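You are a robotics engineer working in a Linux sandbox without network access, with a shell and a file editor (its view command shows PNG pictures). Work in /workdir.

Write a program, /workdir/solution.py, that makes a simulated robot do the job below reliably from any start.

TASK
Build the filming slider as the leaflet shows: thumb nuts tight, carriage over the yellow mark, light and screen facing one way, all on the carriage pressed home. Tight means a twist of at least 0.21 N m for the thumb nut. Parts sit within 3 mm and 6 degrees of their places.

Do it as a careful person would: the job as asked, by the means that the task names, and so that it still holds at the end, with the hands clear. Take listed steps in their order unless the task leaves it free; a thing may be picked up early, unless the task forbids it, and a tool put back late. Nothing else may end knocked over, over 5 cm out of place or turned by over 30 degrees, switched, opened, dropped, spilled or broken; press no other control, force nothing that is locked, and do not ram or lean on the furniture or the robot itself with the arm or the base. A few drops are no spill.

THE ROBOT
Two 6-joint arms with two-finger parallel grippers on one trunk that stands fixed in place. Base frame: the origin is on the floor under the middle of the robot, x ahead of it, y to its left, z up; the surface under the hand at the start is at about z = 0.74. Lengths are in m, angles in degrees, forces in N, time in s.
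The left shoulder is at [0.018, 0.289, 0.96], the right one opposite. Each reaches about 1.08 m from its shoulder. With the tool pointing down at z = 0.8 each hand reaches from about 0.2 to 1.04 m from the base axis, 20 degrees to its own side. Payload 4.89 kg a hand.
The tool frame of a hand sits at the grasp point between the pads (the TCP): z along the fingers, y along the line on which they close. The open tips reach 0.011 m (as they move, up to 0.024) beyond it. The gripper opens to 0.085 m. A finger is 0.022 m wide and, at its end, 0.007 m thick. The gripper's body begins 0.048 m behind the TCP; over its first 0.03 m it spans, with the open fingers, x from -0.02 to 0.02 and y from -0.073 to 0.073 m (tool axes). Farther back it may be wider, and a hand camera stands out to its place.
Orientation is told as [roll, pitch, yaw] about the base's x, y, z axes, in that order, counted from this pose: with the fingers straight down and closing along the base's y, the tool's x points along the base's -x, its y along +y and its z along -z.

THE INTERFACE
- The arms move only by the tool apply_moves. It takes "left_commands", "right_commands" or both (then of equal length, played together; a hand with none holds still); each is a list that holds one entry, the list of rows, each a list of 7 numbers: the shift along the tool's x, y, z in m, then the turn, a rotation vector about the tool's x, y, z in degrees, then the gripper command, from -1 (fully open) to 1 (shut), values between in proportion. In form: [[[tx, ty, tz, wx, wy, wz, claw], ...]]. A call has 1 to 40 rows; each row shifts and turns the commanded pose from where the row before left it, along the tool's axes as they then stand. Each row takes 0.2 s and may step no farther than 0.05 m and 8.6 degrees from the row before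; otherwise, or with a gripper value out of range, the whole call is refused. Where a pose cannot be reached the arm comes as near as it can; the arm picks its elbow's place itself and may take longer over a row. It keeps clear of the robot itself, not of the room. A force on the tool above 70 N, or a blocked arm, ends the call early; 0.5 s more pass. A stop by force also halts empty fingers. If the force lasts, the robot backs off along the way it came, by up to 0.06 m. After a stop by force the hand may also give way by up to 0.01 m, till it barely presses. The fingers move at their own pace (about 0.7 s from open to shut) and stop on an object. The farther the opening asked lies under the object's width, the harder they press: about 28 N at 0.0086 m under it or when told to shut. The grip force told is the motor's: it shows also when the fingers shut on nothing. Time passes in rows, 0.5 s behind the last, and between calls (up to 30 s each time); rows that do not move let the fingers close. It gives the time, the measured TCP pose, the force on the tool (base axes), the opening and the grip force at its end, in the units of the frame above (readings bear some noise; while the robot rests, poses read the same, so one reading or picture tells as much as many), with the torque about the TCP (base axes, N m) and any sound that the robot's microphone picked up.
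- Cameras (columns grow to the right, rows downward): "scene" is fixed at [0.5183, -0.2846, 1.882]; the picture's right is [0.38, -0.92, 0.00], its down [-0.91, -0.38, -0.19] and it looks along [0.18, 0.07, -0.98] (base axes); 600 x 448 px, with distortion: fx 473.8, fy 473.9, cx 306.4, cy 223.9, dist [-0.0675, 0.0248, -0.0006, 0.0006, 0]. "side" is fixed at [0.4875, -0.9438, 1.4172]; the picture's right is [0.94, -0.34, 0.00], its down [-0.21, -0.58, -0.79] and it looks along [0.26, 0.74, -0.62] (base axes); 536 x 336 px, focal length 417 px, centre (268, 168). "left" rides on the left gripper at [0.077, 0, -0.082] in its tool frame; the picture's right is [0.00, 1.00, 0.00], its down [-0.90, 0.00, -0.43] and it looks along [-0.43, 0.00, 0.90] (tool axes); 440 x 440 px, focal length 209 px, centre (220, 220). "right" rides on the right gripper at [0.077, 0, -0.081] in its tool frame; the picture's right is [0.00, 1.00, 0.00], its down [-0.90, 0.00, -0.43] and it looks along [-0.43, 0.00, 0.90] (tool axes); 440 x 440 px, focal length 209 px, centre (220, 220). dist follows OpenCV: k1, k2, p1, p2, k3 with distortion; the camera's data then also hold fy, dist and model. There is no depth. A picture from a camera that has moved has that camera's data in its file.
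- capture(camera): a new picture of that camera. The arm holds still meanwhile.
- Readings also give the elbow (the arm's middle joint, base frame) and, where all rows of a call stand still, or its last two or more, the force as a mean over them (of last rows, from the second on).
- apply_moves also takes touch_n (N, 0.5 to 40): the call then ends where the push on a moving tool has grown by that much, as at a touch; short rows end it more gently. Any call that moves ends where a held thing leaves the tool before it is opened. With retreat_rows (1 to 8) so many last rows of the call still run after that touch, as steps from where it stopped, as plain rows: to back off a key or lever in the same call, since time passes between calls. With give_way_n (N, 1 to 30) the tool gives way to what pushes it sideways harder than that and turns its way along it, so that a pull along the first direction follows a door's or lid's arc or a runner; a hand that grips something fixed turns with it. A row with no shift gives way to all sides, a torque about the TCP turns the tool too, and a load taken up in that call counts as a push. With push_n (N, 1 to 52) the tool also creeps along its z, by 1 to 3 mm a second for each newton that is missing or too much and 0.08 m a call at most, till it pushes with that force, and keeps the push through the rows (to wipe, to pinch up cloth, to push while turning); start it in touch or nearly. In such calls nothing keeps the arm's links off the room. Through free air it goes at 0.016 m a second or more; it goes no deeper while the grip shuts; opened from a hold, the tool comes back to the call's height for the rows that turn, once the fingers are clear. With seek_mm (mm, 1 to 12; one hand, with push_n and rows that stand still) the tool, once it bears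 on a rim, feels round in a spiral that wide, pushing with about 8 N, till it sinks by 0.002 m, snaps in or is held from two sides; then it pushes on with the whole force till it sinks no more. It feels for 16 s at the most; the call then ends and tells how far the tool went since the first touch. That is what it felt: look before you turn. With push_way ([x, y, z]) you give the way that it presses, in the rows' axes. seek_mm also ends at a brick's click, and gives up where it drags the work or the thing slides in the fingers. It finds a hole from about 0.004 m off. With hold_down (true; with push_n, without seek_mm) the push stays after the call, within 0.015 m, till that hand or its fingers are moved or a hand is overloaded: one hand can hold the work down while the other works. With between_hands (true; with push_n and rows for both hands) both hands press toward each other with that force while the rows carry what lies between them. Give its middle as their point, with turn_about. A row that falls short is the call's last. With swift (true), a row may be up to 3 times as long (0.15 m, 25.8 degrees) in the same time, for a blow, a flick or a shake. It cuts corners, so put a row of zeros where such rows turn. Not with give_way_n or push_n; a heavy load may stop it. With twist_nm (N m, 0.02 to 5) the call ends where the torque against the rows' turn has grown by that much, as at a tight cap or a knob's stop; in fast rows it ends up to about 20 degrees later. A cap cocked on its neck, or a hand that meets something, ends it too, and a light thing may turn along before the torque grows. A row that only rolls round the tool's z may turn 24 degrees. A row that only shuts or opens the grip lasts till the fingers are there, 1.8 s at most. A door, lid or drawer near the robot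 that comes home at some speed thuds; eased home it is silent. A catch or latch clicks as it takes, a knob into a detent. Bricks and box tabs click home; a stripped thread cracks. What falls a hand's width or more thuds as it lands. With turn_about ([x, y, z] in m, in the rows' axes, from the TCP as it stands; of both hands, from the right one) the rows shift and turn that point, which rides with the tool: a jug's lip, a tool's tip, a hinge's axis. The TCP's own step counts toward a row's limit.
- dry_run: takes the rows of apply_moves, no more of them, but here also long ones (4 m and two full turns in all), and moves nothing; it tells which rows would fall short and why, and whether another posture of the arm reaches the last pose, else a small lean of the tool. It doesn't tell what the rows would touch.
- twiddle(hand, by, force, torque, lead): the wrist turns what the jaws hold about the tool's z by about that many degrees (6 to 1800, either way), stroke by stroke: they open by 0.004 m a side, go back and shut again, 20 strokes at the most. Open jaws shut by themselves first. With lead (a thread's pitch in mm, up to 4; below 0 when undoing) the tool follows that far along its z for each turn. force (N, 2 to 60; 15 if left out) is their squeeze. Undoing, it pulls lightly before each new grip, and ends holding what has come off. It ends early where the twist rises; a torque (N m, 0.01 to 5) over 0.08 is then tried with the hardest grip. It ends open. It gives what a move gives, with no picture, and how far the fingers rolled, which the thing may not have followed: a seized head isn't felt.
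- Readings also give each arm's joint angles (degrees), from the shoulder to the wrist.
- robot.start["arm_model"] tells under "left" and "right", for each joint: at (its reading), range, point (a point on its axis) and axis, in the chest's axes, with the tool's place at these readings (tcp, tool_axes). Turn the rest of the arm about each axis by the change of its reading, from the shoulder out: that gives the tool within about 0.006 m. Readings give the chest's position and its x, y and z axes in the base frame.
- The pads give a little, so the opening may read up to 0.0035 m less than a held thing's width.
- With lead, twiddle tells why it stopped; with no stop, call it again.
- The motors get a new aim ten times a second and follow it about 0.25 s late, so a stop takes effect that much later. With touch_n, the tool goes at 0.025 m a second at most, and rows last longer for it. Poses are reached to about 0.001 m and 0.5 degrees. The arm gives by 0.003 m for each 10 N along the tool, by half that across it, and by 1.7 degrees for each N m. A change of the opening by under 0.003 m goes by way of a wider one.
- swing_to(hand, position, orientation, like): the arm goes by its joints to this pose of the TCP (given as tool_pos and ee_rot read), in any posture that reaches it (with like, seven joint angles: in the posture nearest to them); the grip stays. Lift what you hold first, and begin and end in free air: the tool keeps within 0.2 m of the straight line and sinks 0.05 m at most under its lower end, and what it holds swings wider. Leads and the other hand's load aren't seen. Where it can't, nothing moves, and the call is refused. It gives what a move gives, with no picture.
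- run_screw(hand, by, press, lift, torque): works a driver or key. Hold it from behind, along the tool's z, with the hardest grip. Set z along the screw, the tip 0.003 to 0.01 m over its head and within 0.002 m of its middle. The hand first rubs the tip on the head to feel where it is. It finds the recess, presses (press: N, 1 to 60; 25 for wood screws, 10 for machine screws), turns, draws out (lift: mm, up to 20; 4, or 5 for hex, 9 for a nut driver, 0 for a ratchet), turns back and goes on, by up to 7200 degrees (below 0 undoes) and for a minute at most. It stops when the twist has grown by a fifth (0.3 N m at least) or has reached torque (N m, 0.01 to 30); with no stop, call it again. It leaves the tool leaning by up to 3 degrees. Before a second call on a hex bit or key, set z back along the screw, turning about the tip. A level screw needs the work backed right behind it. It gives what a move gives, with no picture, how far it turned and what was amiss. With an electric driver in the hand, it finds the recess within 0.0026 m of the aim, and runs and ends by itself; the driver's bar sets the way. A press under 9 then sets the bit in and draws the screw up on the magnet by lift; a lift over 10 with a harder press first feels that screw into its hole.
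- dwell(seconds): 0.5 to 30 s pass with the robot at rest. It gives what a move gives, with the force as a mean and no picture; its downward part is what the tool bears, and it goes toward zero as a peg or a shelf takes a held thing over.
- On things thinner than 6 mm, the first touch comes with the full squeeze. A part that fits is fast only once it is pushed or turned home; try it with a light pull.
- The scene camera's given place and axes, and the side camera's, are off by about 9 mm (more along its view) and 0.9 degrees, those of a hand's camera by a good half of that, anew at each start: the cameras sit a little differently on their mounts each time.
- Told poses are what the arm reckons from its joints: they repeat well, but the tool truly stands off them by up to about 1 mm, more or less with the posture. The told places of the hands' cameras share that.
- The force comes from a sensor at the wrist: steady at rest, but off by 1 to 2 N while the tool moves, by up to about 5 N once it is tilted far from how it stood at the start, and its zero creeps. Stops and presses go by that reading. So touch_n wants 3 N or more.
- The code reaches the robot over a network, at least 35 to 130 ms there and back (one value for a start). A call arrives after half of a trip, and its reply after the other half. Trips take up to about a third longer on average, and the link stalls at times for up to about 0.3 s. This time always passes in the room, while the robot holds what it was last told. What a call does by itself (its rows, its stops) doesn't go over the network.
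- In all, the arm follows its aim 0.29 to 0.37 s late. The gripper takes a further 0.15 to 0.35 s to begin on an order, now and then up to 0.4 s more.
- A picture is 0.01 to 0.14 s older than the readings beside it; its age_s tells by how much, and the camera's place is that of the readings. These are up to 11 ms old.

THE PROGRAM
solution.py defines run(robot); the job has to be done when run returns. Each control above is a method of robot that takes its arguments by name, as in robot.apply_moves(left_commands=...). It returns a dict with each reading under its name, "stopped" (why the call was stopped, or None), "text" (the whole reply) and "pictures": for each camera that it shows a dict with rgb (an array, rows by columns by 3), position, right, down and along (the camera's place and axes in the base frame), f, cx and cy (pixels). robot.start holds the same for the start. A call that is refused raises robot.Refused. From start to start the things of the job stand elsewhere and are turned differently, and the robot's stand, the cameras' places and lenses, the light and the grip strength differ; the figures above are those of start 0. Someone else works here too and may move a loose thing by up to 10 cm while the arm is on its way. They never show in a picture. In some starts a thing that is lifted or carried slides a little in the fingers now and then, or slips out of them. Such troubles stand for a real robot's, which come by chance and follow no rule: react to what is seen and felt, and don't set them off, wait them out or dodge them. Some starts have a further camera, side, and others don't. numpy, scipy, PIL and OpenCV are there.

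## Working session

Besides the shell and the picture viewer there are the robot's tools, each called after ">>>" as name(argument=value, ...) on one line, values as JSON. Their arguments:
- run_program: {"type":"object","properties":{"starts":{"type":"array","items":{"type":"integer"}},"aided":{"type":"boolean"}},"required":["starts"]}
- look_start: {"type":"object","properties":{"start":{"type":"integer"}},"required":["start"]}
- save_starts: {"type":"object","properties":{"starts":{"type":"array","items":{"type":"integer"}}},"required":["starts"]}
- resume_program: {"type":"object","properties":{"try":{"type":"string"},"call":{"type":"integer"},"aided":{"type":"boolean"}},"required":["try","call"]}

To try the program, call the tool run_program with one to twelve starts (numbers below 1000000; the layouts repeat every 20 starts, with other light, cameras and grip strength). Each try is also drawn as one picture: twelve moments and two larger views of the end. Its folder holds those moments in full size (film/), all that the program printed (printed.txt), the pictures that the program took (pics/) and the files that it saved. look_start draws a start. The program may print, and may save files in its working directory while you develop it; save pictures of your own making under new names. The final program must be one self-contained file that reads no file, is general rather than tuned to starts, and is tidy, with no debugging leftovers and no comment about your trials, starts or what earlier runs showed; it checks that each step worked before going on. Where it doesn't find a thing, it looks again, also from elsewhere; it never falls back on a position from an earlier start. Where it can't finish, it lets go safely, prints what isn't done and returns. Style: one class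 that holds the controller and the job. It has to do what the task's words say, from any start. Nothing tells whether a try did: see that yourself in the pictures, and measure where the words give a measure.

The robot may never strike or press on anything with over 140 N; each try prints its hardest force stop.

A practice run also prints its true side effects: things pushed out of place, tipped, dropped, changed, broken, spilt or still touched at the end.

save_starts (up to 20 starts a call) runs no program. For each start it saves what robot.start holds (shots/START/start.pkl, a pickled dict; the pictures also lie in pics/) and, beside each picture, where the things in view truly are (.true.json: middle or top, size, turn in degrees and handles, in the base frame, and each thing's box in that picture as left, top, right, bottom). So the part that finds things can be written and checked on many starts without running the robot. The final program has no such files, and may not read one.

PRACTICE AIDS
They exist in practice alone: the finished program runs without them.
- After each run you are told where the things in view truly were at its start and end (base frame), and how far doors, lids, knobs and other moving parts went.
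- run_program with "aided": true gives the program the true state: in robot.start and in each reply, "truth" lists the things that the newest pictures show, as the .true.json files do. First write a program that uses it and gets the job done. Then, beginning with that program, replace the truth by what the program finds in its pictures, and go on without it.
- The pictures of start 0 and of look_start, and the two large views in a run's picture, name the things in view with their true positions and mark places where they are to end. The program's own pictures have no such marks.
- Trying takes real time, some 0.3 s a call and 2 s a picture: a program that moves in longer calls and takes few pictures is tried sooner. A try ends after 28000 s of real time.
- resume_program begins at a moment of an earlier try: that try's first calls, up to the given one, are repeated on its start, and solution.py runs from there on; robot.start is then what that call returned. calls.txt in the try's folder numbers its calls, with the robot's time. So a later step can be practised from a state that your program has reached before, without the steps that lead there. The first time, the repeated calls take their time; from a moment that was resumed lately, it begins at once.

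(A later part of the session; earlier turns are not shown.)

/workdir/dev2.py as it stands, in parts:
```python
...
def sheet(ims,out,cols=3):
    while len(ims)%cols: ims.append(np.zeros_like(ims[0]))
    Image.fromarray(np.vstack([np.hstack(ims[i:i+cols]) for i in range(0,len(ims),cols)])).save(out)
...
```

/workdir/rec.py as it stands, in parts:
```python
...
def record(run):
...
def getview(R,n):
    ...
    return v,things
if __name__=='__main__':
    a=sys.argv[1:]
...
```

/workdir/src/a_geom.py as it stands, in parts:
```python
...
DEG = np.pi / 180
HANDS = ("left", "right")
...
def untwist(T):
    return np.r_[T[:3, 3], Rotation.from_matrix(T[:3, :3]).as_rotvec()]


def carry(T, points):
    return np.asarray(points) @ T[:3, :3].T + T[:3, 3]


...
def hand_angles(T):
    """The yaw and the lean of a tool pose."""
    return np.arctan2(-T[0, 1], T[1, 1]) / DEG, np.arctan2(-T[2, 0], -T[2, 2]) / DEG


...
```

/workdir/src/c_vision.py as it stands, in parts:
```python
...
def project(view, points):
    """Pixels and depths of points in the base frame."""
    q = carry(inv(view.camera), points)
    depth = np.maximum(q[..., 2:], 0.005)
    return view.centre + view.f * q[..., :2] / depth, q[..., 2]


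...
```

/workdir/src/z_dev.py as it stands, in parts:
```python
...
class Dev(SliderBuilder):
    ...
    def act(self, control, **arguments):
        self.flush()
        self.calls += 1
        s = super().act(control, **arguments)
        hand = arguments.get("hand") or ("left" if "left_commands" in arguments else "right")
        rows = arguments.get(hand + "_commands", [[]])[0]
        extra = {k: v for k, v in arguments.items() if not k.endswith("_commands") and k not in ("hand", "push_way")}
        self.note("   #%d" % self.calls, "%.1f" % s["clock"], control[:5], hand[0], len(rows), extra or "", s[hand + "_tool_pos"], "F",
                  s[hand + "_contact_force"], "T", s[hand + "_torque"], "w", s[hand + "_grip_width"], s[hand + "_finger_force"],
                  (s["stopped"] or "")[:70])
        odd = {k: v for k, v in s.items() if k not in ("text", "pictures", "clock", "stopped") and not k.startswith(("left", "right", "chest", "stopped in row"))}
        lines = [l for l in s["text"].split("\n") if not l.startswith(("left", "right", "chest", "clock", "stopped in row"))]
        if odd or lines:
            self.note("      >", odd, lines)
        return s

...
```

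```bash
cd /workdir && sed -i 's/^        odd = .*/        odd = ""/; s/if not l.startswith(("left", "right", "chest", "clock", "stopped in row"))\]/if not l.startswith(("left", "right", "chest", "clock", "stopped in row", "hardest"))]/' src/z_dev.py && awk '/STEP phone/{f=1} /STEP light/{f=0} f' runs/011_start2/log.txt | grep -v 'hardest' | cut -c1-170; python3 rec.py 011_start2 352 356 358 362 366 368 N=520
```

```text
STEP phone right (-71.95 -2.091e-12) 2.852
   #336 906.1 apply r 13  (0.6749 -0.4906 0.9584) F (0.3 0.1 0) T (0 0.06 0.01) w 0.0851 0.1 
   #337 look right
sight phone 0.3565
facing 0.5795
   #338 910.3 apply r 16  (0.7004 -0.4801 0.91) F (-0.2 0.1 -0.5) T (0 -0.02 0.01) w 0.0851 0 
   #339 look right
sight phone 0.5167
   #340 912.5 apply r 6  (0.7014 -0.4807 0.8497) F (0.1 -0.1 -0.3) T (0.04 0.03 0.01) w 0.0188 0 
   #341 look right
sight phone 0.5633
   #342 913.6 apply r 1  (0.7015 -0.4807 0.845) F (0 0.4 -0.6) T (-0.05 0.01 0.01) w 0.0188 0.1 
   #343 915.5 apply r 6 {'touch_n': 7} (0.7018 -0.4807 0.8161) F (0.2 -0.1 -0.2) T (0.05 0.03 0.02) w 0.0188 0 
   #344 916.5 apply r 1  (0.7015 -0.4816 0.8148) F (0.5 0 -0.3) T (0 0.07 0.02) w 0.0188 0 
   #345 918.2 apply r 2  (0.7014 -0.4816 0.8148) F (-0.1 0.1 -0.5) T (-0.02 0.06 0) w 0.0079 42.8 
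   #346 look right
match (0.6254 68)
grasped 0.0079 [-0.07 0.07 -0.00 | -0.00 0.00 0.27] [-0.82 0.32 0.83 | 0.00 0.00 0.59]
hold 0.6335 [-0.01 -0.01 0.00 | -0.00 -0.01 -0.01] 0.8077 [-0.80 0.25 6.72 | 0.04 -5.74 0.24]
SLID
   #347 920.3 apply r 5  (0.701 -0.4816 0.85) F (0.2 0.2 -2.5) T (0 0.03 -0.01) w 0.0079 42.9 
   #348 926.8 apply r 28  (0.5878 -0.1424 1.02) F (0 0.1 -2.6) T (0 0 0.01) w 0.0079 43.1 
   #349 928.5 apply r 5  (0.5883 -0.1438 1.01) F (-0.2 0.2 -2.4) T (-0.01 -0.02 0.02) w 0.0079 42.6 
   #350 look right
hold 0.4298 [0.05 0.01 0.00 | 0.00 0.02 -0.01] 0.7004 [0.48 -0.35 3.54 | -0.07 -3.25 0.12]
SLID
bed [0.50 0.56 -0.02 | -0.05 0.05 -0.17]
tower [-0.53 0.36 30.52 | -0.01 -0.02 -179.95]
support [0.02 -0.07 0.01 | -0.03 -0.01 0.03]
hover [2.73 0.11 98.49 | 0.15 -3.12 0.27]
   #351 930.6 apply r 4  (0.5877 -0.1421 1.002) F (-0.2 0.5 -2) T (-0.07 -0.02 0.02) w 0.0079 42.3 
   #352 look right
hold 0.6405 [-0.01 -0.01 0.00 | -0.00 0.01 0.00] 0.6966 [0.38 -0.09 -0.39 | -0.00 0.78 -0.09]
bed [-0.04 0.00 -0.03 | -0.04 0.05 0.02]
tower [-0.52 0.31 30.51 | 0.05 -0.07 179.94]
support [0.02 -0.08 0.01 | -0.03 -0.02 -0.07]
hover [0.65 0.32 90.51 | 0.12 -0.38 0.47]
   #353 932.5 apply r 3  (0.5877 -0.1422 0.999) F (-0.4 0.3 -1.9) T (-0.02 -0.05 0.02) w 0.0079 43.1 
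near [-0.16 0.51 87.85 | 0.22 0.12 -0.14]
   #354 933.7 apply r 2  (0.5885 -0.1418 0.9974) F (-0.1 0.3 -2.3) T (-0.05 -0.02 0.01) w 0.0079 42.6 
near [0.23 -0.29 86.25 | 0.22 0.12 -0.14]
   #355 934.8 apply r 2  (0.5874 -0.1417 0.9968) F (0 0.2 -2.4) T (-0.01 0.01 0) w 0.0079 42.6 
near [0.33 0.10 85.65 | -0.28 0.12 -0.06]
   #356 939.8 apply r 40 {'touch_n': 5} (0.5878 -0.1424 0.96) F (0 -0.1 -1) T (-0.18 0 0.02) w 0.0079 42.9 stopped in row 22 (right hand): the force on the tool changed b
      > {'heard': 'pop'} (heard: pop)
down [-0.86 -0.41 48.88 | -0.37 0.42 -0.15]
   #357 look right
   #358 942.6 apply r 10 {'push_n': 25} (0.5885 -0.1406 0.9557) F (-0.9 1.1 22.4) T (-0.64 0.06 -0.01) w 0.0079 42.4 
pressed [0.22 -1.80 44.63 | -0.86 0.93 -0.16]
   #359 look right
   #360 945.5 apply r 2  (0.5883 -0.1404 0.9562) F (-0.2 0.3 -1) T (-0.06 -0.03 0.01) w 0.0195 0 
   #361 948.0 apply r 9  (0.5882 -0.1436 1.027) F (-0.6 0.3 -1.2) T (-0.06 -0.07 0) w 0.0195 0 
   #362 949.6 apply r 4  (0.5883 -0.1435 1.067) F (-0.2 0.6 -1.1) T (-0.1 -0.03 0) w 0.0851 0.1 
   #363 look right
bed [-0.22 -0.11 -0.41 | -0.01 -0.03 0.18]
tower [-0.79 0.46 30.44 | 0.26 0.18 -179.90]
support [0.29 -0.57 -0.00 | 0.03 0.06 0.36]
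placed phone [-0.63 0.67 -0.11 | -0.21 -0.41 -0.53] (0.6942 96)
CHECKPOINT 363
STEP bar right (91.84 -1.597e-13) 3.376
   #364 953.5 apply r 13  (0.7222 -0.188 0.8578) F (0 -0.3 -0.2) T (0.06 0 0.01) w 0.0851 0.1 
   #365 look right
sight bar 0.6156
   #366 955.6 apply r 6  (0.7209 -0.1895 0.7981) F (0 -0.1 -0.3) T (0.05 0.01 0.01) w 0.0353 0 
   #367 look right
sight bar 0.5622
   #368 956.9 apply r 1  (0.7216 -0.1886 0.7932) F (0.1 -0.1 -0.5) T (0.05 0.04 0.01) w 0.0353 0 
   #369 958.9 apply r 6 {'touch_n': 7} (0.7228 -0.1894 0.7689) F (0 -0.6 -0.3) T (0.09 0.01 0) w 0.0353 0.1 
      > {'the right forearm leant on something, up to 30 N': ''} (the right forearm leant on something, up to 30 N)
   #370 959.8 apply r 1  (0.7224 -0.1882 0.7686) F (0.5 -0.3 -0.3) T (0.08 0.09 0.01) w 0.0353 0 
   #371 961.6 apply r 2  (0.7229 -0.1886 0.7684) F (0 0.4 1.2) T (0.12 0 0.07) w 0.0241 42.7 
   #372 look right
match (0.8593 254)
grasped 0.0241 [0.05 -0.95 0.01 | -0.00 -0.00 0.02] [-0.24 0.50 -3.16 | 0.30 0.40 0.07]
hold 0.8604 [0.00 0.00 0.02 | 0.00 -0.01 -0.00] 0.8563 [0.06 0.00 0.26 | 0.02 -0.21 -0.01]
   #373 963.8 apply r 5  (0.7206 -0.1881 0.7964) F (0.3 -0.2 -2) T (0.05 0.04 0) w 0.0241 42.6 
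   #374 967.0 apply r 12  (0.5879 -0.1452 0.9713) F (0.7 0.2 -2) T (-0.01 0.08 -0.01) w 0.0241 42.9 
   #375 968.7 apply r 5  (0.5891 -0.1445 0.9587) F (-0.1 0.5 -1.5) T (-0.05 0 0.02) w 0.0241 42.4 
   #376 look right
hold 0.8227 [0.16 0.03 0.04 | -0.00 0.09 0.06] 0.8346 [0.38 0.05 0.50 | -0.05 -0.27 0.09]
bed [0.14 -0.53 -0.13 | -0.02 0.02 -0.05]
tower [-0.73 0.15 30.51 | 0.01 0.02 179.93]
support [0.00 -0.00 0.00 | -0.00 -0.00 -0.00]
hover [1.48 -2.01 26.97 | -0.44 0.20 0.77]
   #377 971.1 apply r 4  (0.5868 -0.1464 0.9494) F (0.5 0.2 -1.5) T (0 0.07 0.01) w 0.0241 43 
   #378 look right
hold 0.6585 [-0.07 -0.19 -0.01 | -0.01 -0.14 -0.02] 0.8443 [-0.10 -0.26 0.37 | -0.06 -1.12 -0.12]
SLID
bed [0.03 0.56 -0.19 | -0.01 0.01 -0.09]
tower [-4.00 0.45 30.52 | -0.00 -0.05 -179.97]
support [0.00 -0.00 0.00 | 0.00 0.00 0.00]
hover [-3.32 1.18 17.35 | 0.11 -1.03 -0.21]
   #379 973.3 apply r 4  (0.5885 -0.1423 0.9461) F (0.3 -0.8 -1.6) T (0.13 0.04 0.01) w 0.0241 42.4 
near [0.37 -0.44 14.05 | 0.31 -0.23 -0.21]
   #380 974.5 apply r 2  (0.5874 -0.1421 0.9459) F (0 0.1 -1.4) T (0.01 0 0) w 0.0241 42.8 
near [0.52 0.40 13.85 | -0.18 -0.13 0.29]
   #381 975.6 apply r 2  (0.5882 -0.143 0.9442) F (-0.1 0.1 -1.7) T (0.01 -0.01 0.01) w 0.0241 43 
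near [-0.64 -0.34 12.16 | -0.08 0.37 -0.21]
   #382 976.8 apply r 2  (0.5886 -0.1423 0.9439) F (0.2 -0.4 -1.6) T (0.08 0.04 0) w 0.0241 42.3 
near [0.31 -0.80 11.85 | -0.18 -0.13 0.29]
   #383 977.9 apply r 2  (0.5872 -0.1428 0.9437) F (0.2 -0.1 -1.4) T (0.02 0.03 0.01) w 0.0241 42.9 
near [-0.13 0.86 11.65 | 0.31 -0.23 -0.21]
   #384 979.0 apply r 2  (0.5872 -0.1425 0.9438) F (-0.1 0.2 0) T (0.13 0 0) w 0.0241 42.3 
near [-0.03 0.61 11.75 | -0.18 0.17 -0.21]
   #385 980.3 apply r 8 {'touch_n': 5} (0.5878 -0.1419 0.9434) F (0 -0.1 0.5) T (0.28 0.09 0.04) w 0.0241 43.1 stopped in row 4 (right hand): the force on the tool change
down [0.62 0.05 11.35 | -0.08 0.07 -0.11]
   #386 look right
   #387 982.3 apply r 6 {'push_n': 10} (0.5883 -0.1418 0.9433) F (-1.9 -0.7 8.7) T (0.14 0.02 0.06) w 0.0241 42.4 
nudged [0.66 -0.50 11.25 | -0.18 0.17 -0.11]
   #388 992.6 apply r 5 {'push_n': 15, 'seek_mm': 3} (0.5863 -0.1417 0.9332) F (0 0.1 0.9) T (0.04 -0.04 0.02) w 0.0241 42.4 stopped in row 5 (right hand): it sank and be
seek [0.72 1.29 1.15 | -0.58 0.28 -0.70]
   #389 995.3 apply r 10 {'push_n': 25} (0.5872 -0.1415 0.9332) F (-2.9 -1.6 23.2) T (-0.05 0.24 0.01) w 0.0241 42.8 
pressed [0.86 0.29 1.16 | -0.78 0.38 -0.60]
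   #390 look right
   #391 997.8 apply r 2  (0.5871 -0.1415 0.9333) F (0.2 0 -1) T (0.01 0.03 0.02) w 0.0353 0 
   #392 999.3 apply r 4  (0.5863 -0.1413 0.9565) F (0 0 -0.7) T (0.01 0.01 0) w 0.0353 0 
   #393 1001.5 apply r 4  (0.5862 -0.1414 0.9964) F (0.4 -0.3 -0.9) T (0.07 0.06 0) w 0.0848 0 
   #394 look right
bed [-0.28 -0.32 0.02 | -0.09 -0.09 0.06]
tower [-4.38 0.11 30.71 | 0.06 -0.17 179.38]
support [-0.00 0.02 0.00 | -0.00 -0.00 0.09]
placed bar [-0.05 0.19 0.95 | 0.63 -0.08 -0.25] (0.9512 269)
CHECKPOINT 394Traceback (most recent call last):
  File "/workdir/rec.py", line 29, in <module>
    v,things=getview(R,int(n))
             ~~~~~~~^^^^^^^^^^
  File "/workdir/rec.py", line 15, in getview
    r=R['by'][n]; rgb=np.array(Image.open(r['file']).convert('RGB'))
      ~~~~~~~^^^
KeyError: 356
```

```bash
cd /workdir && python3 rec.py 011_start2 337 346 352 357 359 363 N=520
```

```text
(no output)
```

View /workdir/v/r.png

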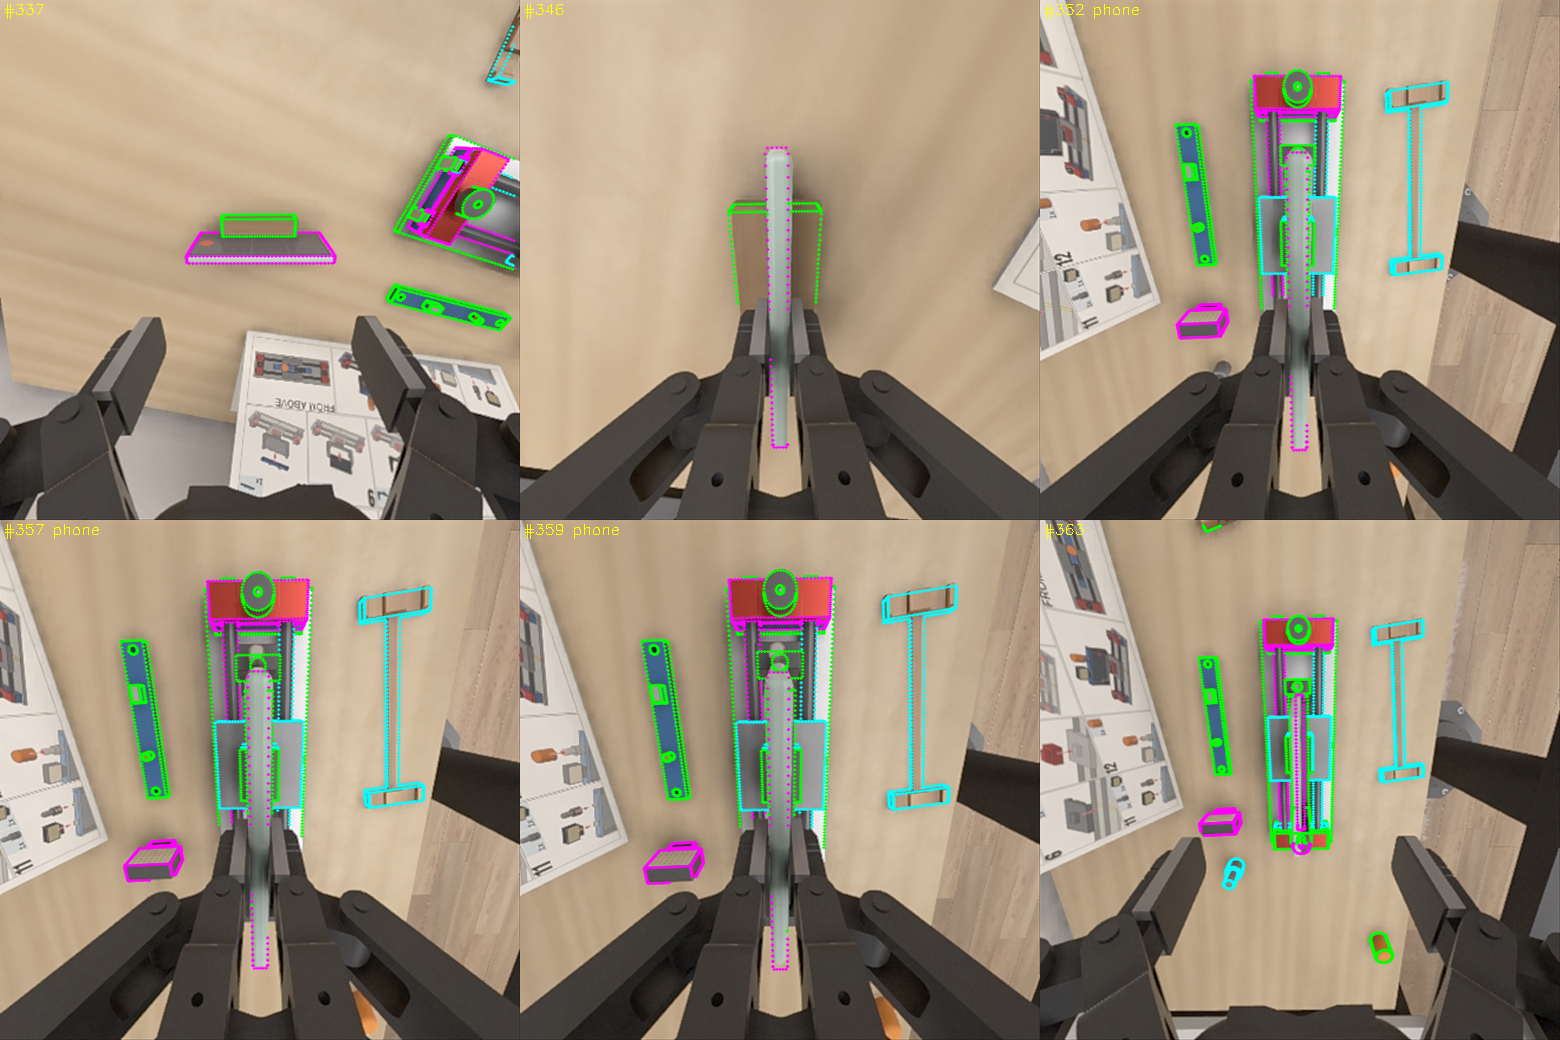

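```bash
cd /workdir && awk '/STEP cradle/{f=1} /STEP phone/{f=0} f' runs/011_start2/log.txt | grep look | tr '\n' ' '; cat > t12.py <<'EOF'
exec(open('/workdir/rec.py').read().split("if __name__")[0])
R=record(sys.argv[1]); name=sys.argv[2]
ims=[]
for n in sys.argv[3:]:
    v,things=getview(R,int(n))
    t=[t for t in things if t.name==name][0]
    px=project(v,carry(t.pose,np.vstack(t.shape.hulls)))[0]; px=np.clip(px,0,440)
    c=(px.min(0)+px.max(0))/2; half=np.ptp(px,axis=0).max()/2+8
    N=520; z=N/(2*half)
    M=np.array([[z,0,N/2-z*c[0]],[0,z,N/2-z*c[1]]])
    im=cv2.warpAffine((255*np.clip(v.rgb/160.,0,1)**0.6).astype(np.uint8),M,(N,N),flags=cv2.INTER_CUBIC)
    cv2.putText(im,str(n),(3,14),0,0.5,(255,0,0)); ims.append(im)
sheet(ims,'v/r.png',3)
EOF
python3 - <<'EOF'
exec(open('/workdir/rec.py').read().split("if __name__")[0])
R=record('011_start2')
out=[]
for n in R['by']:
    if n>335: break
    v,things=getview(R,n)
    c=[t for t in things if t.name=='cradle']
    if not c: continue
    t=c[0]; px,d=project(v,carry(t.pose,[[0.075,0,0.05],[-0.075,0,0.05]]))
    eye=carry(inv(t.pose),v.camera[:3,3])
    if ((px>10)&(px<430)).all(1).any() and d.min()>0 and d.min()<0.35: print(n,np.round(eye,2),np.round(d,2))
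EOF
```

```text
   #308 look right    #310 look right    #315 look right    #319 look right    #321 look right    #329 look right    #331 look right    #335 look right 30 [0.16 0.41 0.21] [0.32 0.34]
136 [-0.1   0.21  0.18] [0.23 0.18]
160 [0.1  0.25 0.18] [0.22 0.25]
219 [0.05 0.15 0.19] [0.18 0.14]
221 [0.05 0.15 0.13] [0.13 0.09]
226 [0.05 0.15 0.1 ] [0.11 0.07]
248 [0.1  0.38 0.22] [0.3  0.28]
308 [-0.07 -0.    0.28] [0.27 0.22]
310 [-0.07 -0.    0.22] [0.21 0.16]
315 [-0.07 -0.    0.11] [0.1  0.06]
319 [-0.07 -0.    0.11] [0.1  0.06]
321 [-0.07 -0.    0.11] [0.1  0.06]
329 [-0.07 -0.    0.11] [0.1  0.06]
331 [-0.07 -0.    0.11] [0.1  0.06]
335 [-0.07 -0.    0.26] [0.24 0.2 ]
```

```bash
cd /workdir && python3 t12.py 011_start2 cradle 136 219 221 226 310 315
```

```text
(no output)
```

View /workdir/v/r.png

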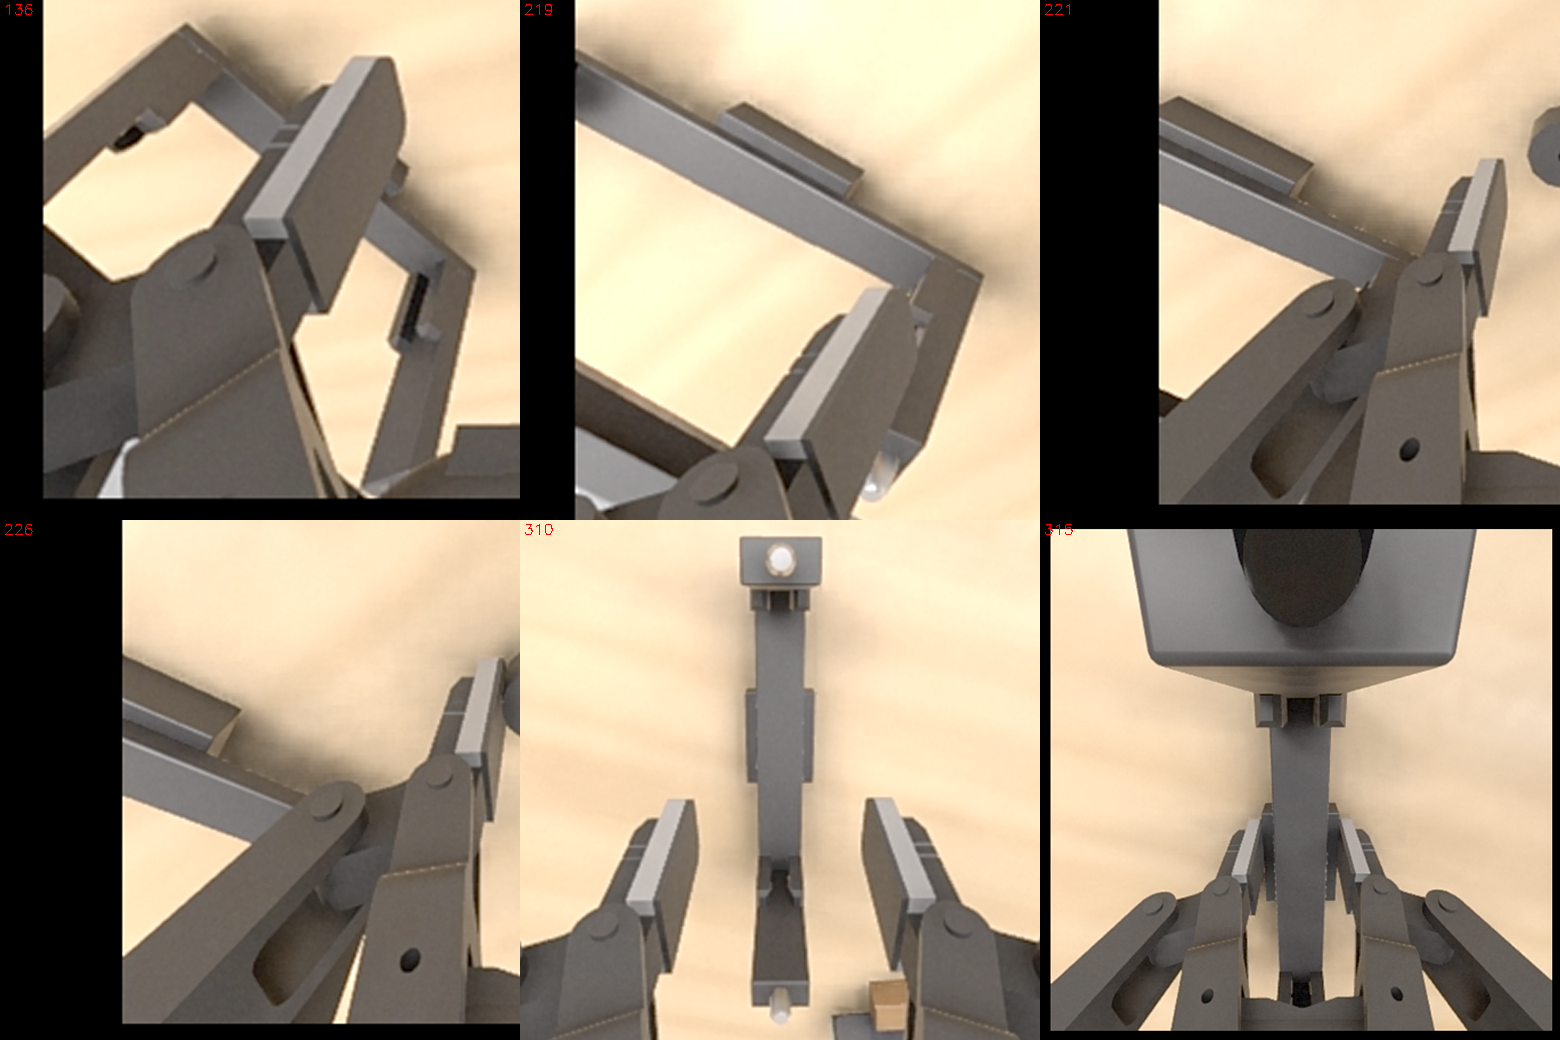

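```bash
cd /workdir && grep -n 'STEP\|^hold\|SLID\|^down\|^pressed\|^placed' runs/009_start3/log.txt | cut -c1-150 | head -70; grep -h "heard\|slid\|left the" runs/00[789]*/log.txt | cut -c1-200 | sort | uniq -c
```

```text
31:STEP saddle left (58.37 -5.395e-13) 7.223
46:hold 0.6918 [-0.02 0.00 0.02 | 0.00 -0.01 0.01] 0.7346 [-0.45 0.03 1.02 | 0.01 -0.90 0.05]
51:hold 0.4426 [0.32 -0.01 0.03 | 0.00 -0.05 -0.01] 0.7656 [-0.35 -0.04 3.08 | 0.01 0.39 0.01]
52:SLID
57:hold 0.7626 [0.13 0.08 0.03 | 0.00 0.00 -0.00] 0.7439 [-0.05 0.10 0.54 | 0.00 -0.37 -0.00]
63:down [-0.10 -0.26 0.43 | 0.17 0.02 0.12]
66:pressed [-0.19 -0.42 0.23 | 0.07 0.02 0.02]
73:placed saddle [-0.16 -0.36 -0.68 | 0.28 0.03 0.15] (0.7935 251)
74:STEP saddle left (-43.9 12) 18.03
88:hold 0.7219 [-0.04 0.01 0.03 | 0.00 0.05 0.01] 0.7327 [-0.64 -0.03 1.17 | 0.01 -0.52 -0.05]
93:hold 0.731 [0.19 -0.16 0.04 | 0.00 0.01 0.03] 0.7601 [-0.56 -0.34 1.34 | -0.00 -0.49 0.06]
98:hold 0.7409 [0.18 -0.03 0.05 | 0.00 0.01 0.02] 0.7698 [-0.59 -0.13 1.59 | 0.00 -0.63 -0.05]
114:down [0.22 -0.20 0.59 | 0.06 0.19 -0.27]
117:pressed [0.21 -0.37 0.34 | -0.44 0.19 -0.27]
124:placed saddle [0.10 -0.48 -0.59 | 0.23 -0.15 -0.02] (0.7625 267)
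125:STEP rail right (89.71 4.436e-15) 8.256
143:hold 0.655 [-0.00 -0.01 -0.00 | 0.00 -0.01 0.00] 0.8794 [-0.03 0.29 -3.20 | -0.00 0.49 0.08]
144:SLID
149:hold 0.773 [-0.00 0.03 -0.00 | 0.00 -0.01 -0.00] 0.8894 [0.12 0.19 1.77 | 0.01 -0.51 0.02]
150:SLID
155:hold 0.8693 [0.00 0.04 0.00 | 0.00 -0.04 0.03] 0.9194 [-0.16 0.22 2.89 | -0.01 1.76 -0.10]
171:down [0.77 -0.33 2.25 | 0.40 0.01 -0.27]
174:pressed [0.83 -0.57 2.04 | 0.10 -0.09 -0.27]
181:placed rail [0.22 -0.21 -0.37 | 0.03 -0.61 -0.15] (0.9461 148)
182:STEP rail right (90.18 7.727e-13) 8.306
199:hold 0.7098 [0.00 0.03 -0.01 | -0.00 -0.01 -0.02] 0.8776 [-0.09 0.33 -0.96 | -0.00 3.14 -0.01]
200:SLID
205:hold 0.7673 [0.00 -0.13 0.00 | -0.00 -0.03 -0.00] 0.9003 [0.76 -0.11 2.86 | 0.01 -1.54 0.11]
206:SLID
211:hold 0.8124 [-0.00 0.26 -0.00 | -0.00 0.01 0.08] 0.8825 [0.06 0.34 0.76 | -0.03 0.81 0.03]
221:down [-0.43 0.18 -2.08 | 0.08 0.57 -0.10]
224:pressed [-0.15 -0.16 -2.29 | -0.02 0.07 -0.11]
231:placed rail [0.36 0.01 -0.49 | -0.00 -0.43 -0.10] (0.9328 146)
232:STEP clamp right (11.97 5.658e-14) 6.858
246:hold 0.9112 [0.00 -0.00 0.00 | 0.00 -0.01 0.00] 0.9759 [-0.21 -0.00 0.13 | 0.01 0.03 0.00]
251:hold 0.5617 [0.21 -0.03 0.02 | -0.00 -0.03 0.02] 0.9752 [-0.26 0.02 2.63 | -0.00 -0.13 -0.05]
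252:SLID
257:hold 0.9732 [-0.27 0.01 -0.04 | 0.00 -0.07 -0.01] 0.974 [-0.14 0.02 -0.38 | 0.01 0.02 -0.02]
273:down [-0.08 -0.70 9.40 | 0.10 0.08 -0.06]
276:pressed [0.23 -0.87 -1.59 | -0.10 0.08 -0.06]
283:placed clamp [-0.00 -0.27 -0.75 | -0.42 0.02 -0.07] (0.9333 125)
284:STEP clamp right (92.58 9.587e-15) 7.216
298:hold 0.8585 [-0.01 0.02 0.01 | 0.00 0.03 -0.01] 0.8912 [-0.24 0.05 0.41 | 0.00 -0.23 0.01]
303:hold 0.2744 [-0.19 -0.05 -0.01 | -0.00 -0.01 0.03] 0.485 [0.98 -0.39 -2.31 | -0.03 4.01 -0.14]
304:SLID
309:hold 0.4079 [-0.01 -0.05 -0.00 | -0.00 -0.02 0.04] 0.9394 [-2.16 -0.72 1.76 | -0.06 -3.66 -0.03]
310:SLID
326:down [0.30 0.02 0.57 | -0.40 0.17 0.19]
329:pressed [0.19 0.19 0.17 | -0.20 0.17 0.19]
336:placed clamp [0.28 0.21 0.01 | 0.36 0.15 -0.14] (0.9537 124)
337:STEP nut left (1.031e-25 -2.932e-14) 6.141
352:hold 0.3863 [-0.00 0.00 0.00 | -0.00 0.00 -0.00] 0.3921 [-0.01 -0.00 0.01 | -0.01 0.33 -0.00]
357:hold 0.4769 [-0.03 -0.01 -0.00 | -0.00 0.01 -0.00] 0.4712 [-0.32 -0.01 0.33 | -0.01 0.56 -0.00]
362:hold 0.4792 [0.10 -0.01 0.01 | -0.00 0.00 0.00] 0.4836 [-1.40 -0.01 2.06 | -0.01 -0.20 -0.00]
374:down [-0.66 0.07 6.68 | 0.03 0.13 -0.40]
391:placed nut [-0.68 0.29 -0.44 | -0.11 -0.02 -0.00] (0.7389 77)
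392:STEP nut right (-20 -1.019e-15) 6.24
407:hold 0.6178 [-0.00 -0.00 -0.00 | 0.00 -0.01 -0.00] 0.621 [-0.39 0.01 0.28 | 0.01 -2.63 0.00]
412:hold 0.5891 [0.18 -0.03 0.02 | -0.00 -0.00 -0.00] 0.605 [0.22 -0.09 0.31 | 0.00 -0.55 -0.00]
417:hold 0.5837 [0.18 0.02 0.02 | 0.00 -0.00 0.00] 0.6063 [-0.92 0.03 1.39 | 0.01 -0.87 0.00]
423:down [0.11 0.53 6.16 | -0.04 -0.18 0.33]
440:placed nut [-0.05 -0.16 -0.36 | -0.01 -0.42 0.00] (0.8545 77)
441:STEP carriage left (-49.23 6.627e-13) 2.613
456:hold 0.7677 [-0.04 0.00 0.01 | 0.00 0.06 -0.01] 0.7684 [-0.13 -0.00 0.16 | 0.04 0.34 -0.02]
      1    #271 783.8 apply l 16  (0.5814 0.0287 0.875) F (0.5 -0.1 0.9) T (0.06 0.09 0.02) w 0 30.6 stopped in row 13 (left hand): the held thing left the tool; the comma
      1 <run_path>.Trouble: the left arm was stopped on its way: stopped in row 13 (left hand): the held thing left the tool; the commanded pose is now the measured one
```

```bash
cd /workdir && cat > t13.py <<'EOF'
exec(open('/workdir/rec.py').read().split("if __name__")[0])
R=record(sys.argv[1])
ns=sorted(R['by']); ims=[]
for a,b in zip(ns,ns[1:]):
    if R['by'][b]['held'] and not R['by'][a]['held'] and R['by'][b]['held'] in sys.argv[2:]:
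        va,_=getview(R,a); vb,_=getview(R,b)
        ga=(255*np.clip(va.rgb.mean(2)/170.,0,1)**0.6).astype(np.uint8); gb=(255*np.clip(vb.rgb.mean(2)/170.,0,1)**0.6).astype(np.uint8)
        im=np.dstack([ga,gb,gb])[90:400,65:375]; im=cv2.resize(im,(520,520),interpolation=cv2.INTER_CUBIC)
        cv2.putText(im,'%d-%d %s'%(a,b,R['by'][b]['held']),(3,14),0,0.5,(255,255,0)); ims.append(im)
sheet(ims,'v/r.png',3)
EOF
python3 t13.py 009_start3 saddle clamp rail
```

```text
(no output)
```

View /workdir/v/r.png

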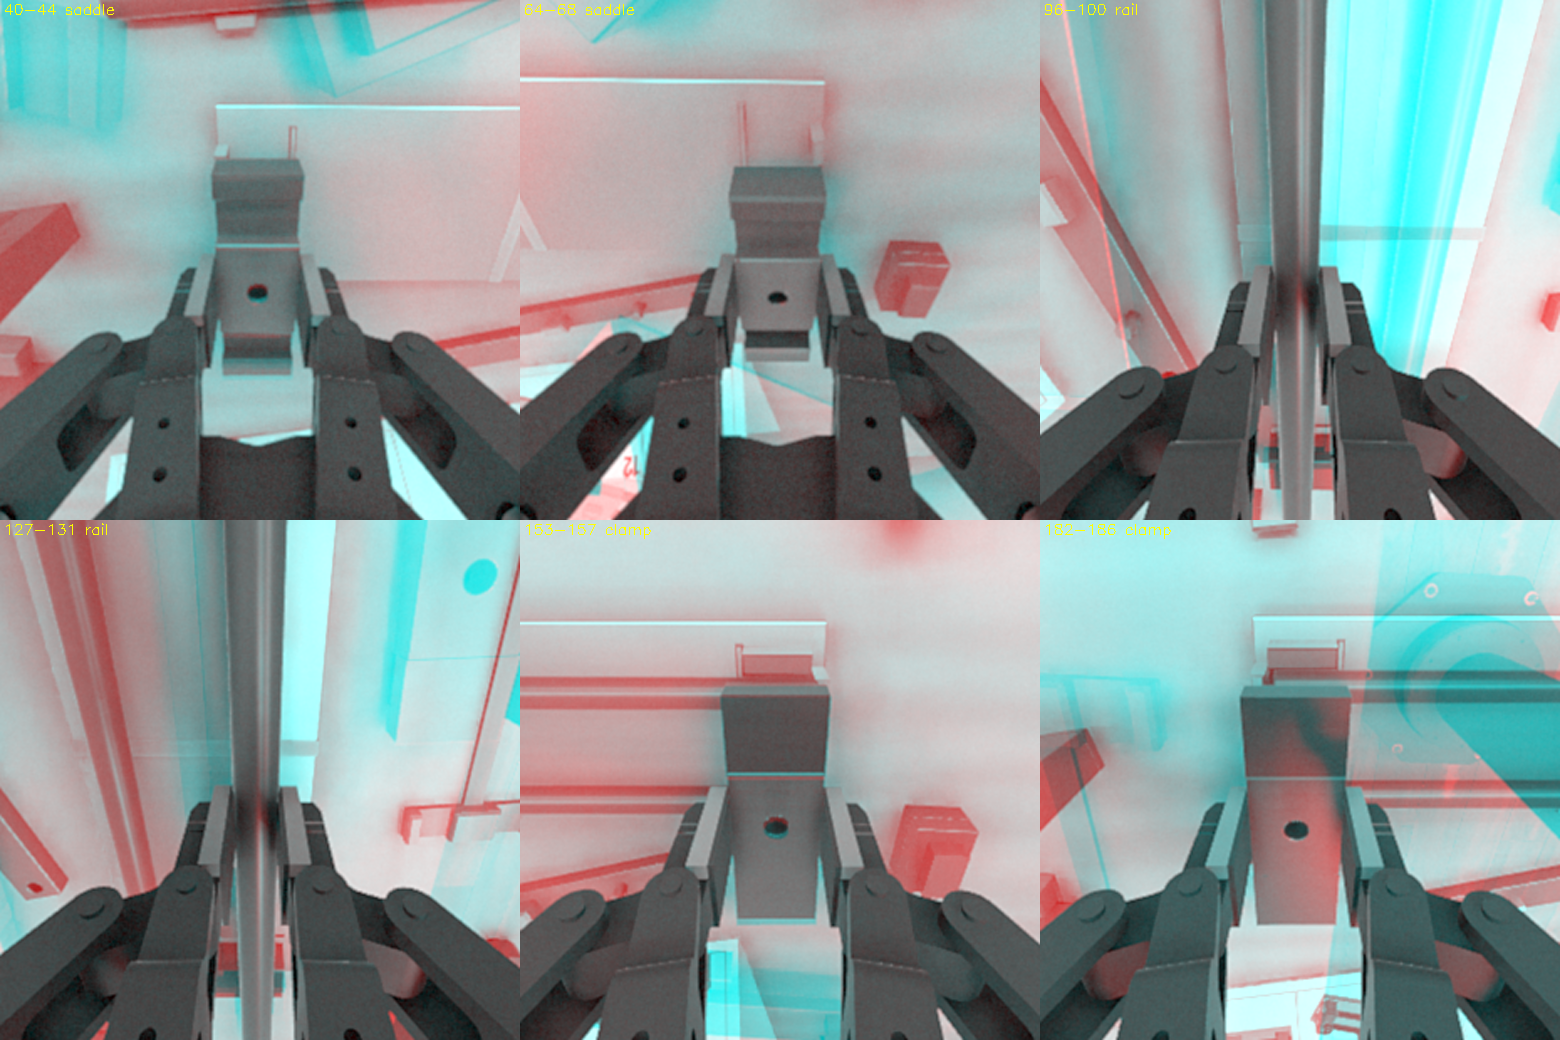

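```bash
cd /workdir && cat > t14.py <<'EOF'
exec(open('/workdir/rec.py').read().split("if __name__")[0])
for run in sys.argv[1:]:
  R=record(run)
  for hand in HANDS:
    rel=[(n,inv(r['tool'])@r['told']) for n,r in R['by'].items() if r['hand']==hand]
    d=np.array([untwist(inv(rel[0][1])@T) for n,T in rel]); d-=np.median(d,0)
    d[:,:3]*=1000; d[:,3:]/=DEG
    print(run,hand,'std',d.std(0))
    for (n,_),x in zip(rel,d):
        if np.abs(x[:3]).max()>0.45 or np.abs(x[3:]).max()>0.25: print('  ',n,x,R['by'][n]['held'])
EOF
python3 t14.py 009_start3 011_start2 | head -60; ls runs/011_start2/pics | head -5; cat runs/011_start2/pics/$(ls runs/011_start2/pics | grep json | tail -1); grep capture runs/011_start2/calls.txt | head -2
```

```text
009_start3 left std [0.2  0.19 0.16 0.05 0.04 0.03]
   64 [ 0.14 -0.03 -0.46 -0.05  0.04 -0.03] None
009_start3 right std [0.4  0.41 0.18 0.07 0.04 0.03]
   20 [ 0.    0.53 -0.04 -0.08 -0.01  0.02] None
   28 [-0.26  0.61  0.1   0.    0.01 -0.08] None
   30 [ 0.45  0.88  0.2  -0.07  0.07 -0.04] None
   89 [ 0.74 -0.61 -0.21  0.08  0.04  0.  ] None
   96 [ 0.68 -0.36 -0.26  0.09  0.07  0.01] None
   100 [ 0.62 -0.42  0.07  0.08  0.04  0.02] rail
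   102 [ 0.68 -0.74 -0.2   0.07  0.05  0.02] rail
   110 [ 0.5  -0.67 -0.37  0.05 -0.01  0.05] rail
   116 [ 0.58 -0.4  -0.05  0.03  0.    0.02] None
   120 [ 0.62 -0.11 -0.31  0.11  0.02  0.05] None
   127 [ 0.48 -0.61 -0.07  0.04  0.06 -0.02] None
   133 [ 0.57 -0.36 -0.07  0.1   0.08  0.04] rail
   138 [ 0.5  -0.44 -0.16  0.1   0.01  0.03] rail
   140 [ 0.5  -0.28 -0.29  0.11  0.02 -0.  ] rail
   148 [-0.62 -0.16  0.22 -0.02 -0.02 -0.01] None
   175 [ 0.52 -0.47 -0.01  0.12  0.07  0.02] None
   177 [ 0.55 -0.72  0.02  0.08  0.03 -0.  ] None
   182 [ 0.91 -0.75 -0.21  0.07  0.07  0.04] None
   186 [-0.63  0.32  0.   -0.    0.02 -0.05] clamp
   196 [-0.51  0.24  0.03 -0.07  0.    0.01] clamp
   202 [-0.47  0.53  0.07 -0.   -0.02 -0.01] None
   237 [ 0.03  0.48  0.16 -0.04 -0.04  0.01] None
   242 [-0.19  0.5   0.05 -0.04 -0.04  0.02] None
   255 [ 0.11  0.76  0.18 -0.11  0.02  0.  ] nut
   259 [ 0.07  0.48  0.41 -0.09 -0.   -0.  ] None
011_start2 left std [0.3  0.22 0.18 0.03 0.03 0.03]
   3 [ 0.47 -0.02  0.04  0.04 -0.01 -0.02] None
   201 [-0.49 -0.2   0.35 -0.07  0.02 -0.01] nut
   212 [-0.6   0.29 -0.29 -0.03  0.04 -0.03] nut
   262 [-0.49  0.13 -0.08 -0.05 -0.03 -0.02] carriage
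   276 [-0.6   0.27  0.1  -0.02  0.05  0.02] None
011_start2 right std [0.33 0.55 0.25 0.04 0.03 0.03]
   20 [-0.07  0.81  0.25 -0.02 -0.01 -0.05] None
   24 [-0.34  0.3   0.54 -0.01 -0.02  0.04] None
   26 [ 0.15 -0.46 -0.17  0.06 -0.01  0.06] None
   28 [-0.22  0.51  0.16 -0.06 -0.08 -0.04] None
   30 [ 0.71  0.47  0.24 -0.05  0.02  0.05] None
   48 [-0.47  0.24  0.35 -0.08  0.01 -0.04] saddle
   84 [ 0.36 -0.69 -0.24  0.03  0.02  0.02] None
   86 [ 0.27 -0.83 -0.23 -0.02  0.01  0.01] None
   91 [ 0.14 -0.87 -0.14  0.01  0.01 -0.05] None
   95 [ 0.14 -0.62 -0.08  0.02 -0.01 -0.02] rail
   97 [ 0.   -0.87 -0.31  0.02  0.03 -0.  ] rail
   102 [ 0.18 -0.7  -0.1   0.05  0.03 -0.01] rail
   104 [ 0.15 -0.73 -0.15 -0.01  0.05  0.01] rail
   112 [ 0.62 -0.6  -0.31  0.06 -0.05  0.03] None
   114 [ 0.18 -0.82 -0.26 -0.03  0.03 -0.04] None
   119 [ 0.31 -0.77 -0.13 -0.02 -0.01 -0.05] None
   123 [ 0.42 -0.47 -0.25  0.02  0.    0.05] rail
   125 [ 0.36 -0.79 -0.28 -0.   -0.03  0.02] rail
   130 [-0.1  -0.85 -0.42  0.02 -0.02  0.04] rail
   134 [ 0.21 -0.62 -0.38  0.01  0.03 -0.03] None
   143 [-0.07  0.64  0.32  0.   -0.05 -0.01] None
   160 [ 1.13  0.8   0.25 -0.04 -0.02  0.  ] None
   162 [ 0.91  0.74  0.44 -0.07  0.02  0.02] None
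   167 [ 1.06  0.52  0.23 -0.03  0.02  0.02] None
   171 [-0.32  0.52  0.07 -0.01 -0.07  0.02] clamp
000_left.json
000_left.png
000_right.json
000_right.png
000_scene.json
{"position": [0.5388, -0.0475, 1.1325], "right": [0.77, 0.638, -0.0013], "down": [0.5776, -0.6962, 0.4262], "along": [0.271, -0.3289, -0.9046], "f": 209.1, "cx": 220.0, "cy": 220.0, "age_s": 0.123}3 5.6 s capture
4 5.8 s capture
```

```bash
cd /workdir && cat > t14.py <<'EOF'
exec(open('/workdir/rec.py').read().split("if __name__")[0])
for run in sys.argv[1:]:
  R=record(run)
  for hand in HANDS:
    rs=[r for n,r in R['by'].items() if r['hand']==hand]
    A=np.vstack([np.c_[r['tool'][:3,:3],np.eye(3)[:,:2]] for r in rs]); b=np.concatenate([r['told'][:3,3]-r['tool'][:3,3] for r in rs])
    x=np.linalg.lstsq(A,b,rcond=None)[0]; res=(b-A@x).reshape(-1,3)*1000
    print(run,hand,x*1000,'res',res.std(0))
    if hand=='right' and run[:3]=='011':
        for r,e in list(zip(rs,res))[:44]: print(r['n'],r['tool'][:3,3],round(hand_angles(r['tool'])[0]),e)
EOF
python3 t14.py 009_start3 011_start2
```

```text
009_start3 left [ 76.91  -0.   -80.95  -0.16   0.23] res [0.13 0.18 0.15]
009_start3 right [ 76.88  -0.01 -82.02  -0.05  -0.71] res [0.15 0.17 0.15]
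011_start2 left [ 76.92   0.01 -81.02  -0.38   0.11] res [0.17 0.18 0.17]
011_start2 right [ 76.91   0.01 -82.07   0.31  -0.72] res [0.17 0.17 0.14]
4 [ 0.62 -0.31  1.07] 0 [-0.05  0.08  0.07]
20 [ 0.47 -0.45  0.96] -40 [-0.04 -0.24  0.16]
22 [ 0.67 -0.47  1.  ] 20 [-0.42  0.02  0.1 ]
24 [ 0.55 -0.22  1.03] 10 [ 0.37 -0.   -0.21]
26 [ 0.59 -0.29  0.9 ] 90 [0.03 0.22 0.  ]
28 [ 0.53 -0.28  0.88] 0 [0.13 0.01 0.29]
30 [ 0.59 -0.27  0.87] -90 [-0.09  0.21  0.03]
32 [0.52 0.15 0.85] 21 [0.03 0.33 0.1 ]
34 [0.52 0.15 0.79] 21 [ 0.03 -0.06  0.17]
39 [0.52 0.15 0.77] 21 [-0.25 -0.06 -0.37]
43 [ 0.59 -0.3   0.85] 1 [-0.02  0.18 -0.04]
45 [ 0.59 -0.3   0.84] 1 [-0.11  0.17 -0.07]
48 [ 0.59 -0.3   0.78] 0 [ 0.04 -0.24 -0.17]
50 [ 0.59 -0.3   0.78] 0 [ 0.18  0.04 -0.04]
54 [ 0.59 -0.3   0.84] 0 [-0.06 -0.01 -0.07]
82 [ 0.42 -0.21  0.93] 8 [-0.14 -0.07 -0.1 ]
84 [ 0.45 -0.2   0.85] 98 [-0.08  0.01 -0.03]
86 [ 0.45 -0.2   0.79] 98 [ 0.03 -0.09 -0.1 ]
91 [ 0.45 -0.2   0.77] 98 [ 0.15 -0.08 -0.2 ]
95 [ 0.61 -0.15  0.82] 90 [ 0.04  0.12 -0.17]
97 [ 0.62 -0.15  0.81] 90 [ 0.19 -0.21 -0.06]
102 [ 0.61 -0.15  0.79] 90 [ 0.01  0.04 -0.17]
104 [ 0.62 -0.15  0.79] 90 [ 0.04 -0.01 -0.13]
108 [ 0.62 -0.15  0.85] 90 [-0.14  0.37  0.04]
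110 [ 0.38 -0.21  0.93] 8 [-0.19  0.19 -0.07]
112 [ 0.41 -0.21  0.85] 98 [-0.34  0.03  0.07]
114 [ 0.41 -0.21  0.79] 98 [ 0.12 -0.09 -0.07]
119 [ 0.41 -0.21  0.77] 98 [-0.03 -0.01 -0.17]
123 [ 0.56 -0.15  0.82] 90 [-0.23  0.18  0.07]
125 [ 0.56 -0.15  0.81] 91 [-0.16 -0.12 -0.03]
128 [ 0.56 -0.15  0.79] 91 [0.41 0.21 0.1 ]
130 [ 0.56 -0.15  0.79] 91 [ 0.3  -0.23  0.07]
134 [ 0.56 -0.15  0.85] 91 [-0.02 -0.01  0.14]
136 [ 0.46 -0.48  0.85] -18 [ 0.06  0.36 -0.03]
138 [ 0.46 -0.48  0.79] -18 [-0.16  0.16 -0.14]
143 [ 0.46 -0.48  0.77] -18 [ 0.18 -0.03  0.03]
147 [0.59 0.01 0.84] 1 [ 0.09 -0.01  0.1 ]
149 [0.59 0.01 0.84] 1 [-0.13  0.23  0.13]
152 [0.59 0.01 0.8 ] 1 [-0.34  0.33  0.1 ]
154 [0.59 0.01 0.8 ] 1 [-0.2   0.23  0.13]
158 [0.59 0.01 0.85] 1 [ 0.04 -0.16  0.07]
160 [ 0.56 -0.44  0.85] -101 [ 0.16 -0.2   0.16]
162 [ 0.56 -0.44  0.79] -101 [-0.06 -0.19 -0.03]
167 [ 0.56 -0.44  0.77] -101 [0.14 0.07 0.07]
```

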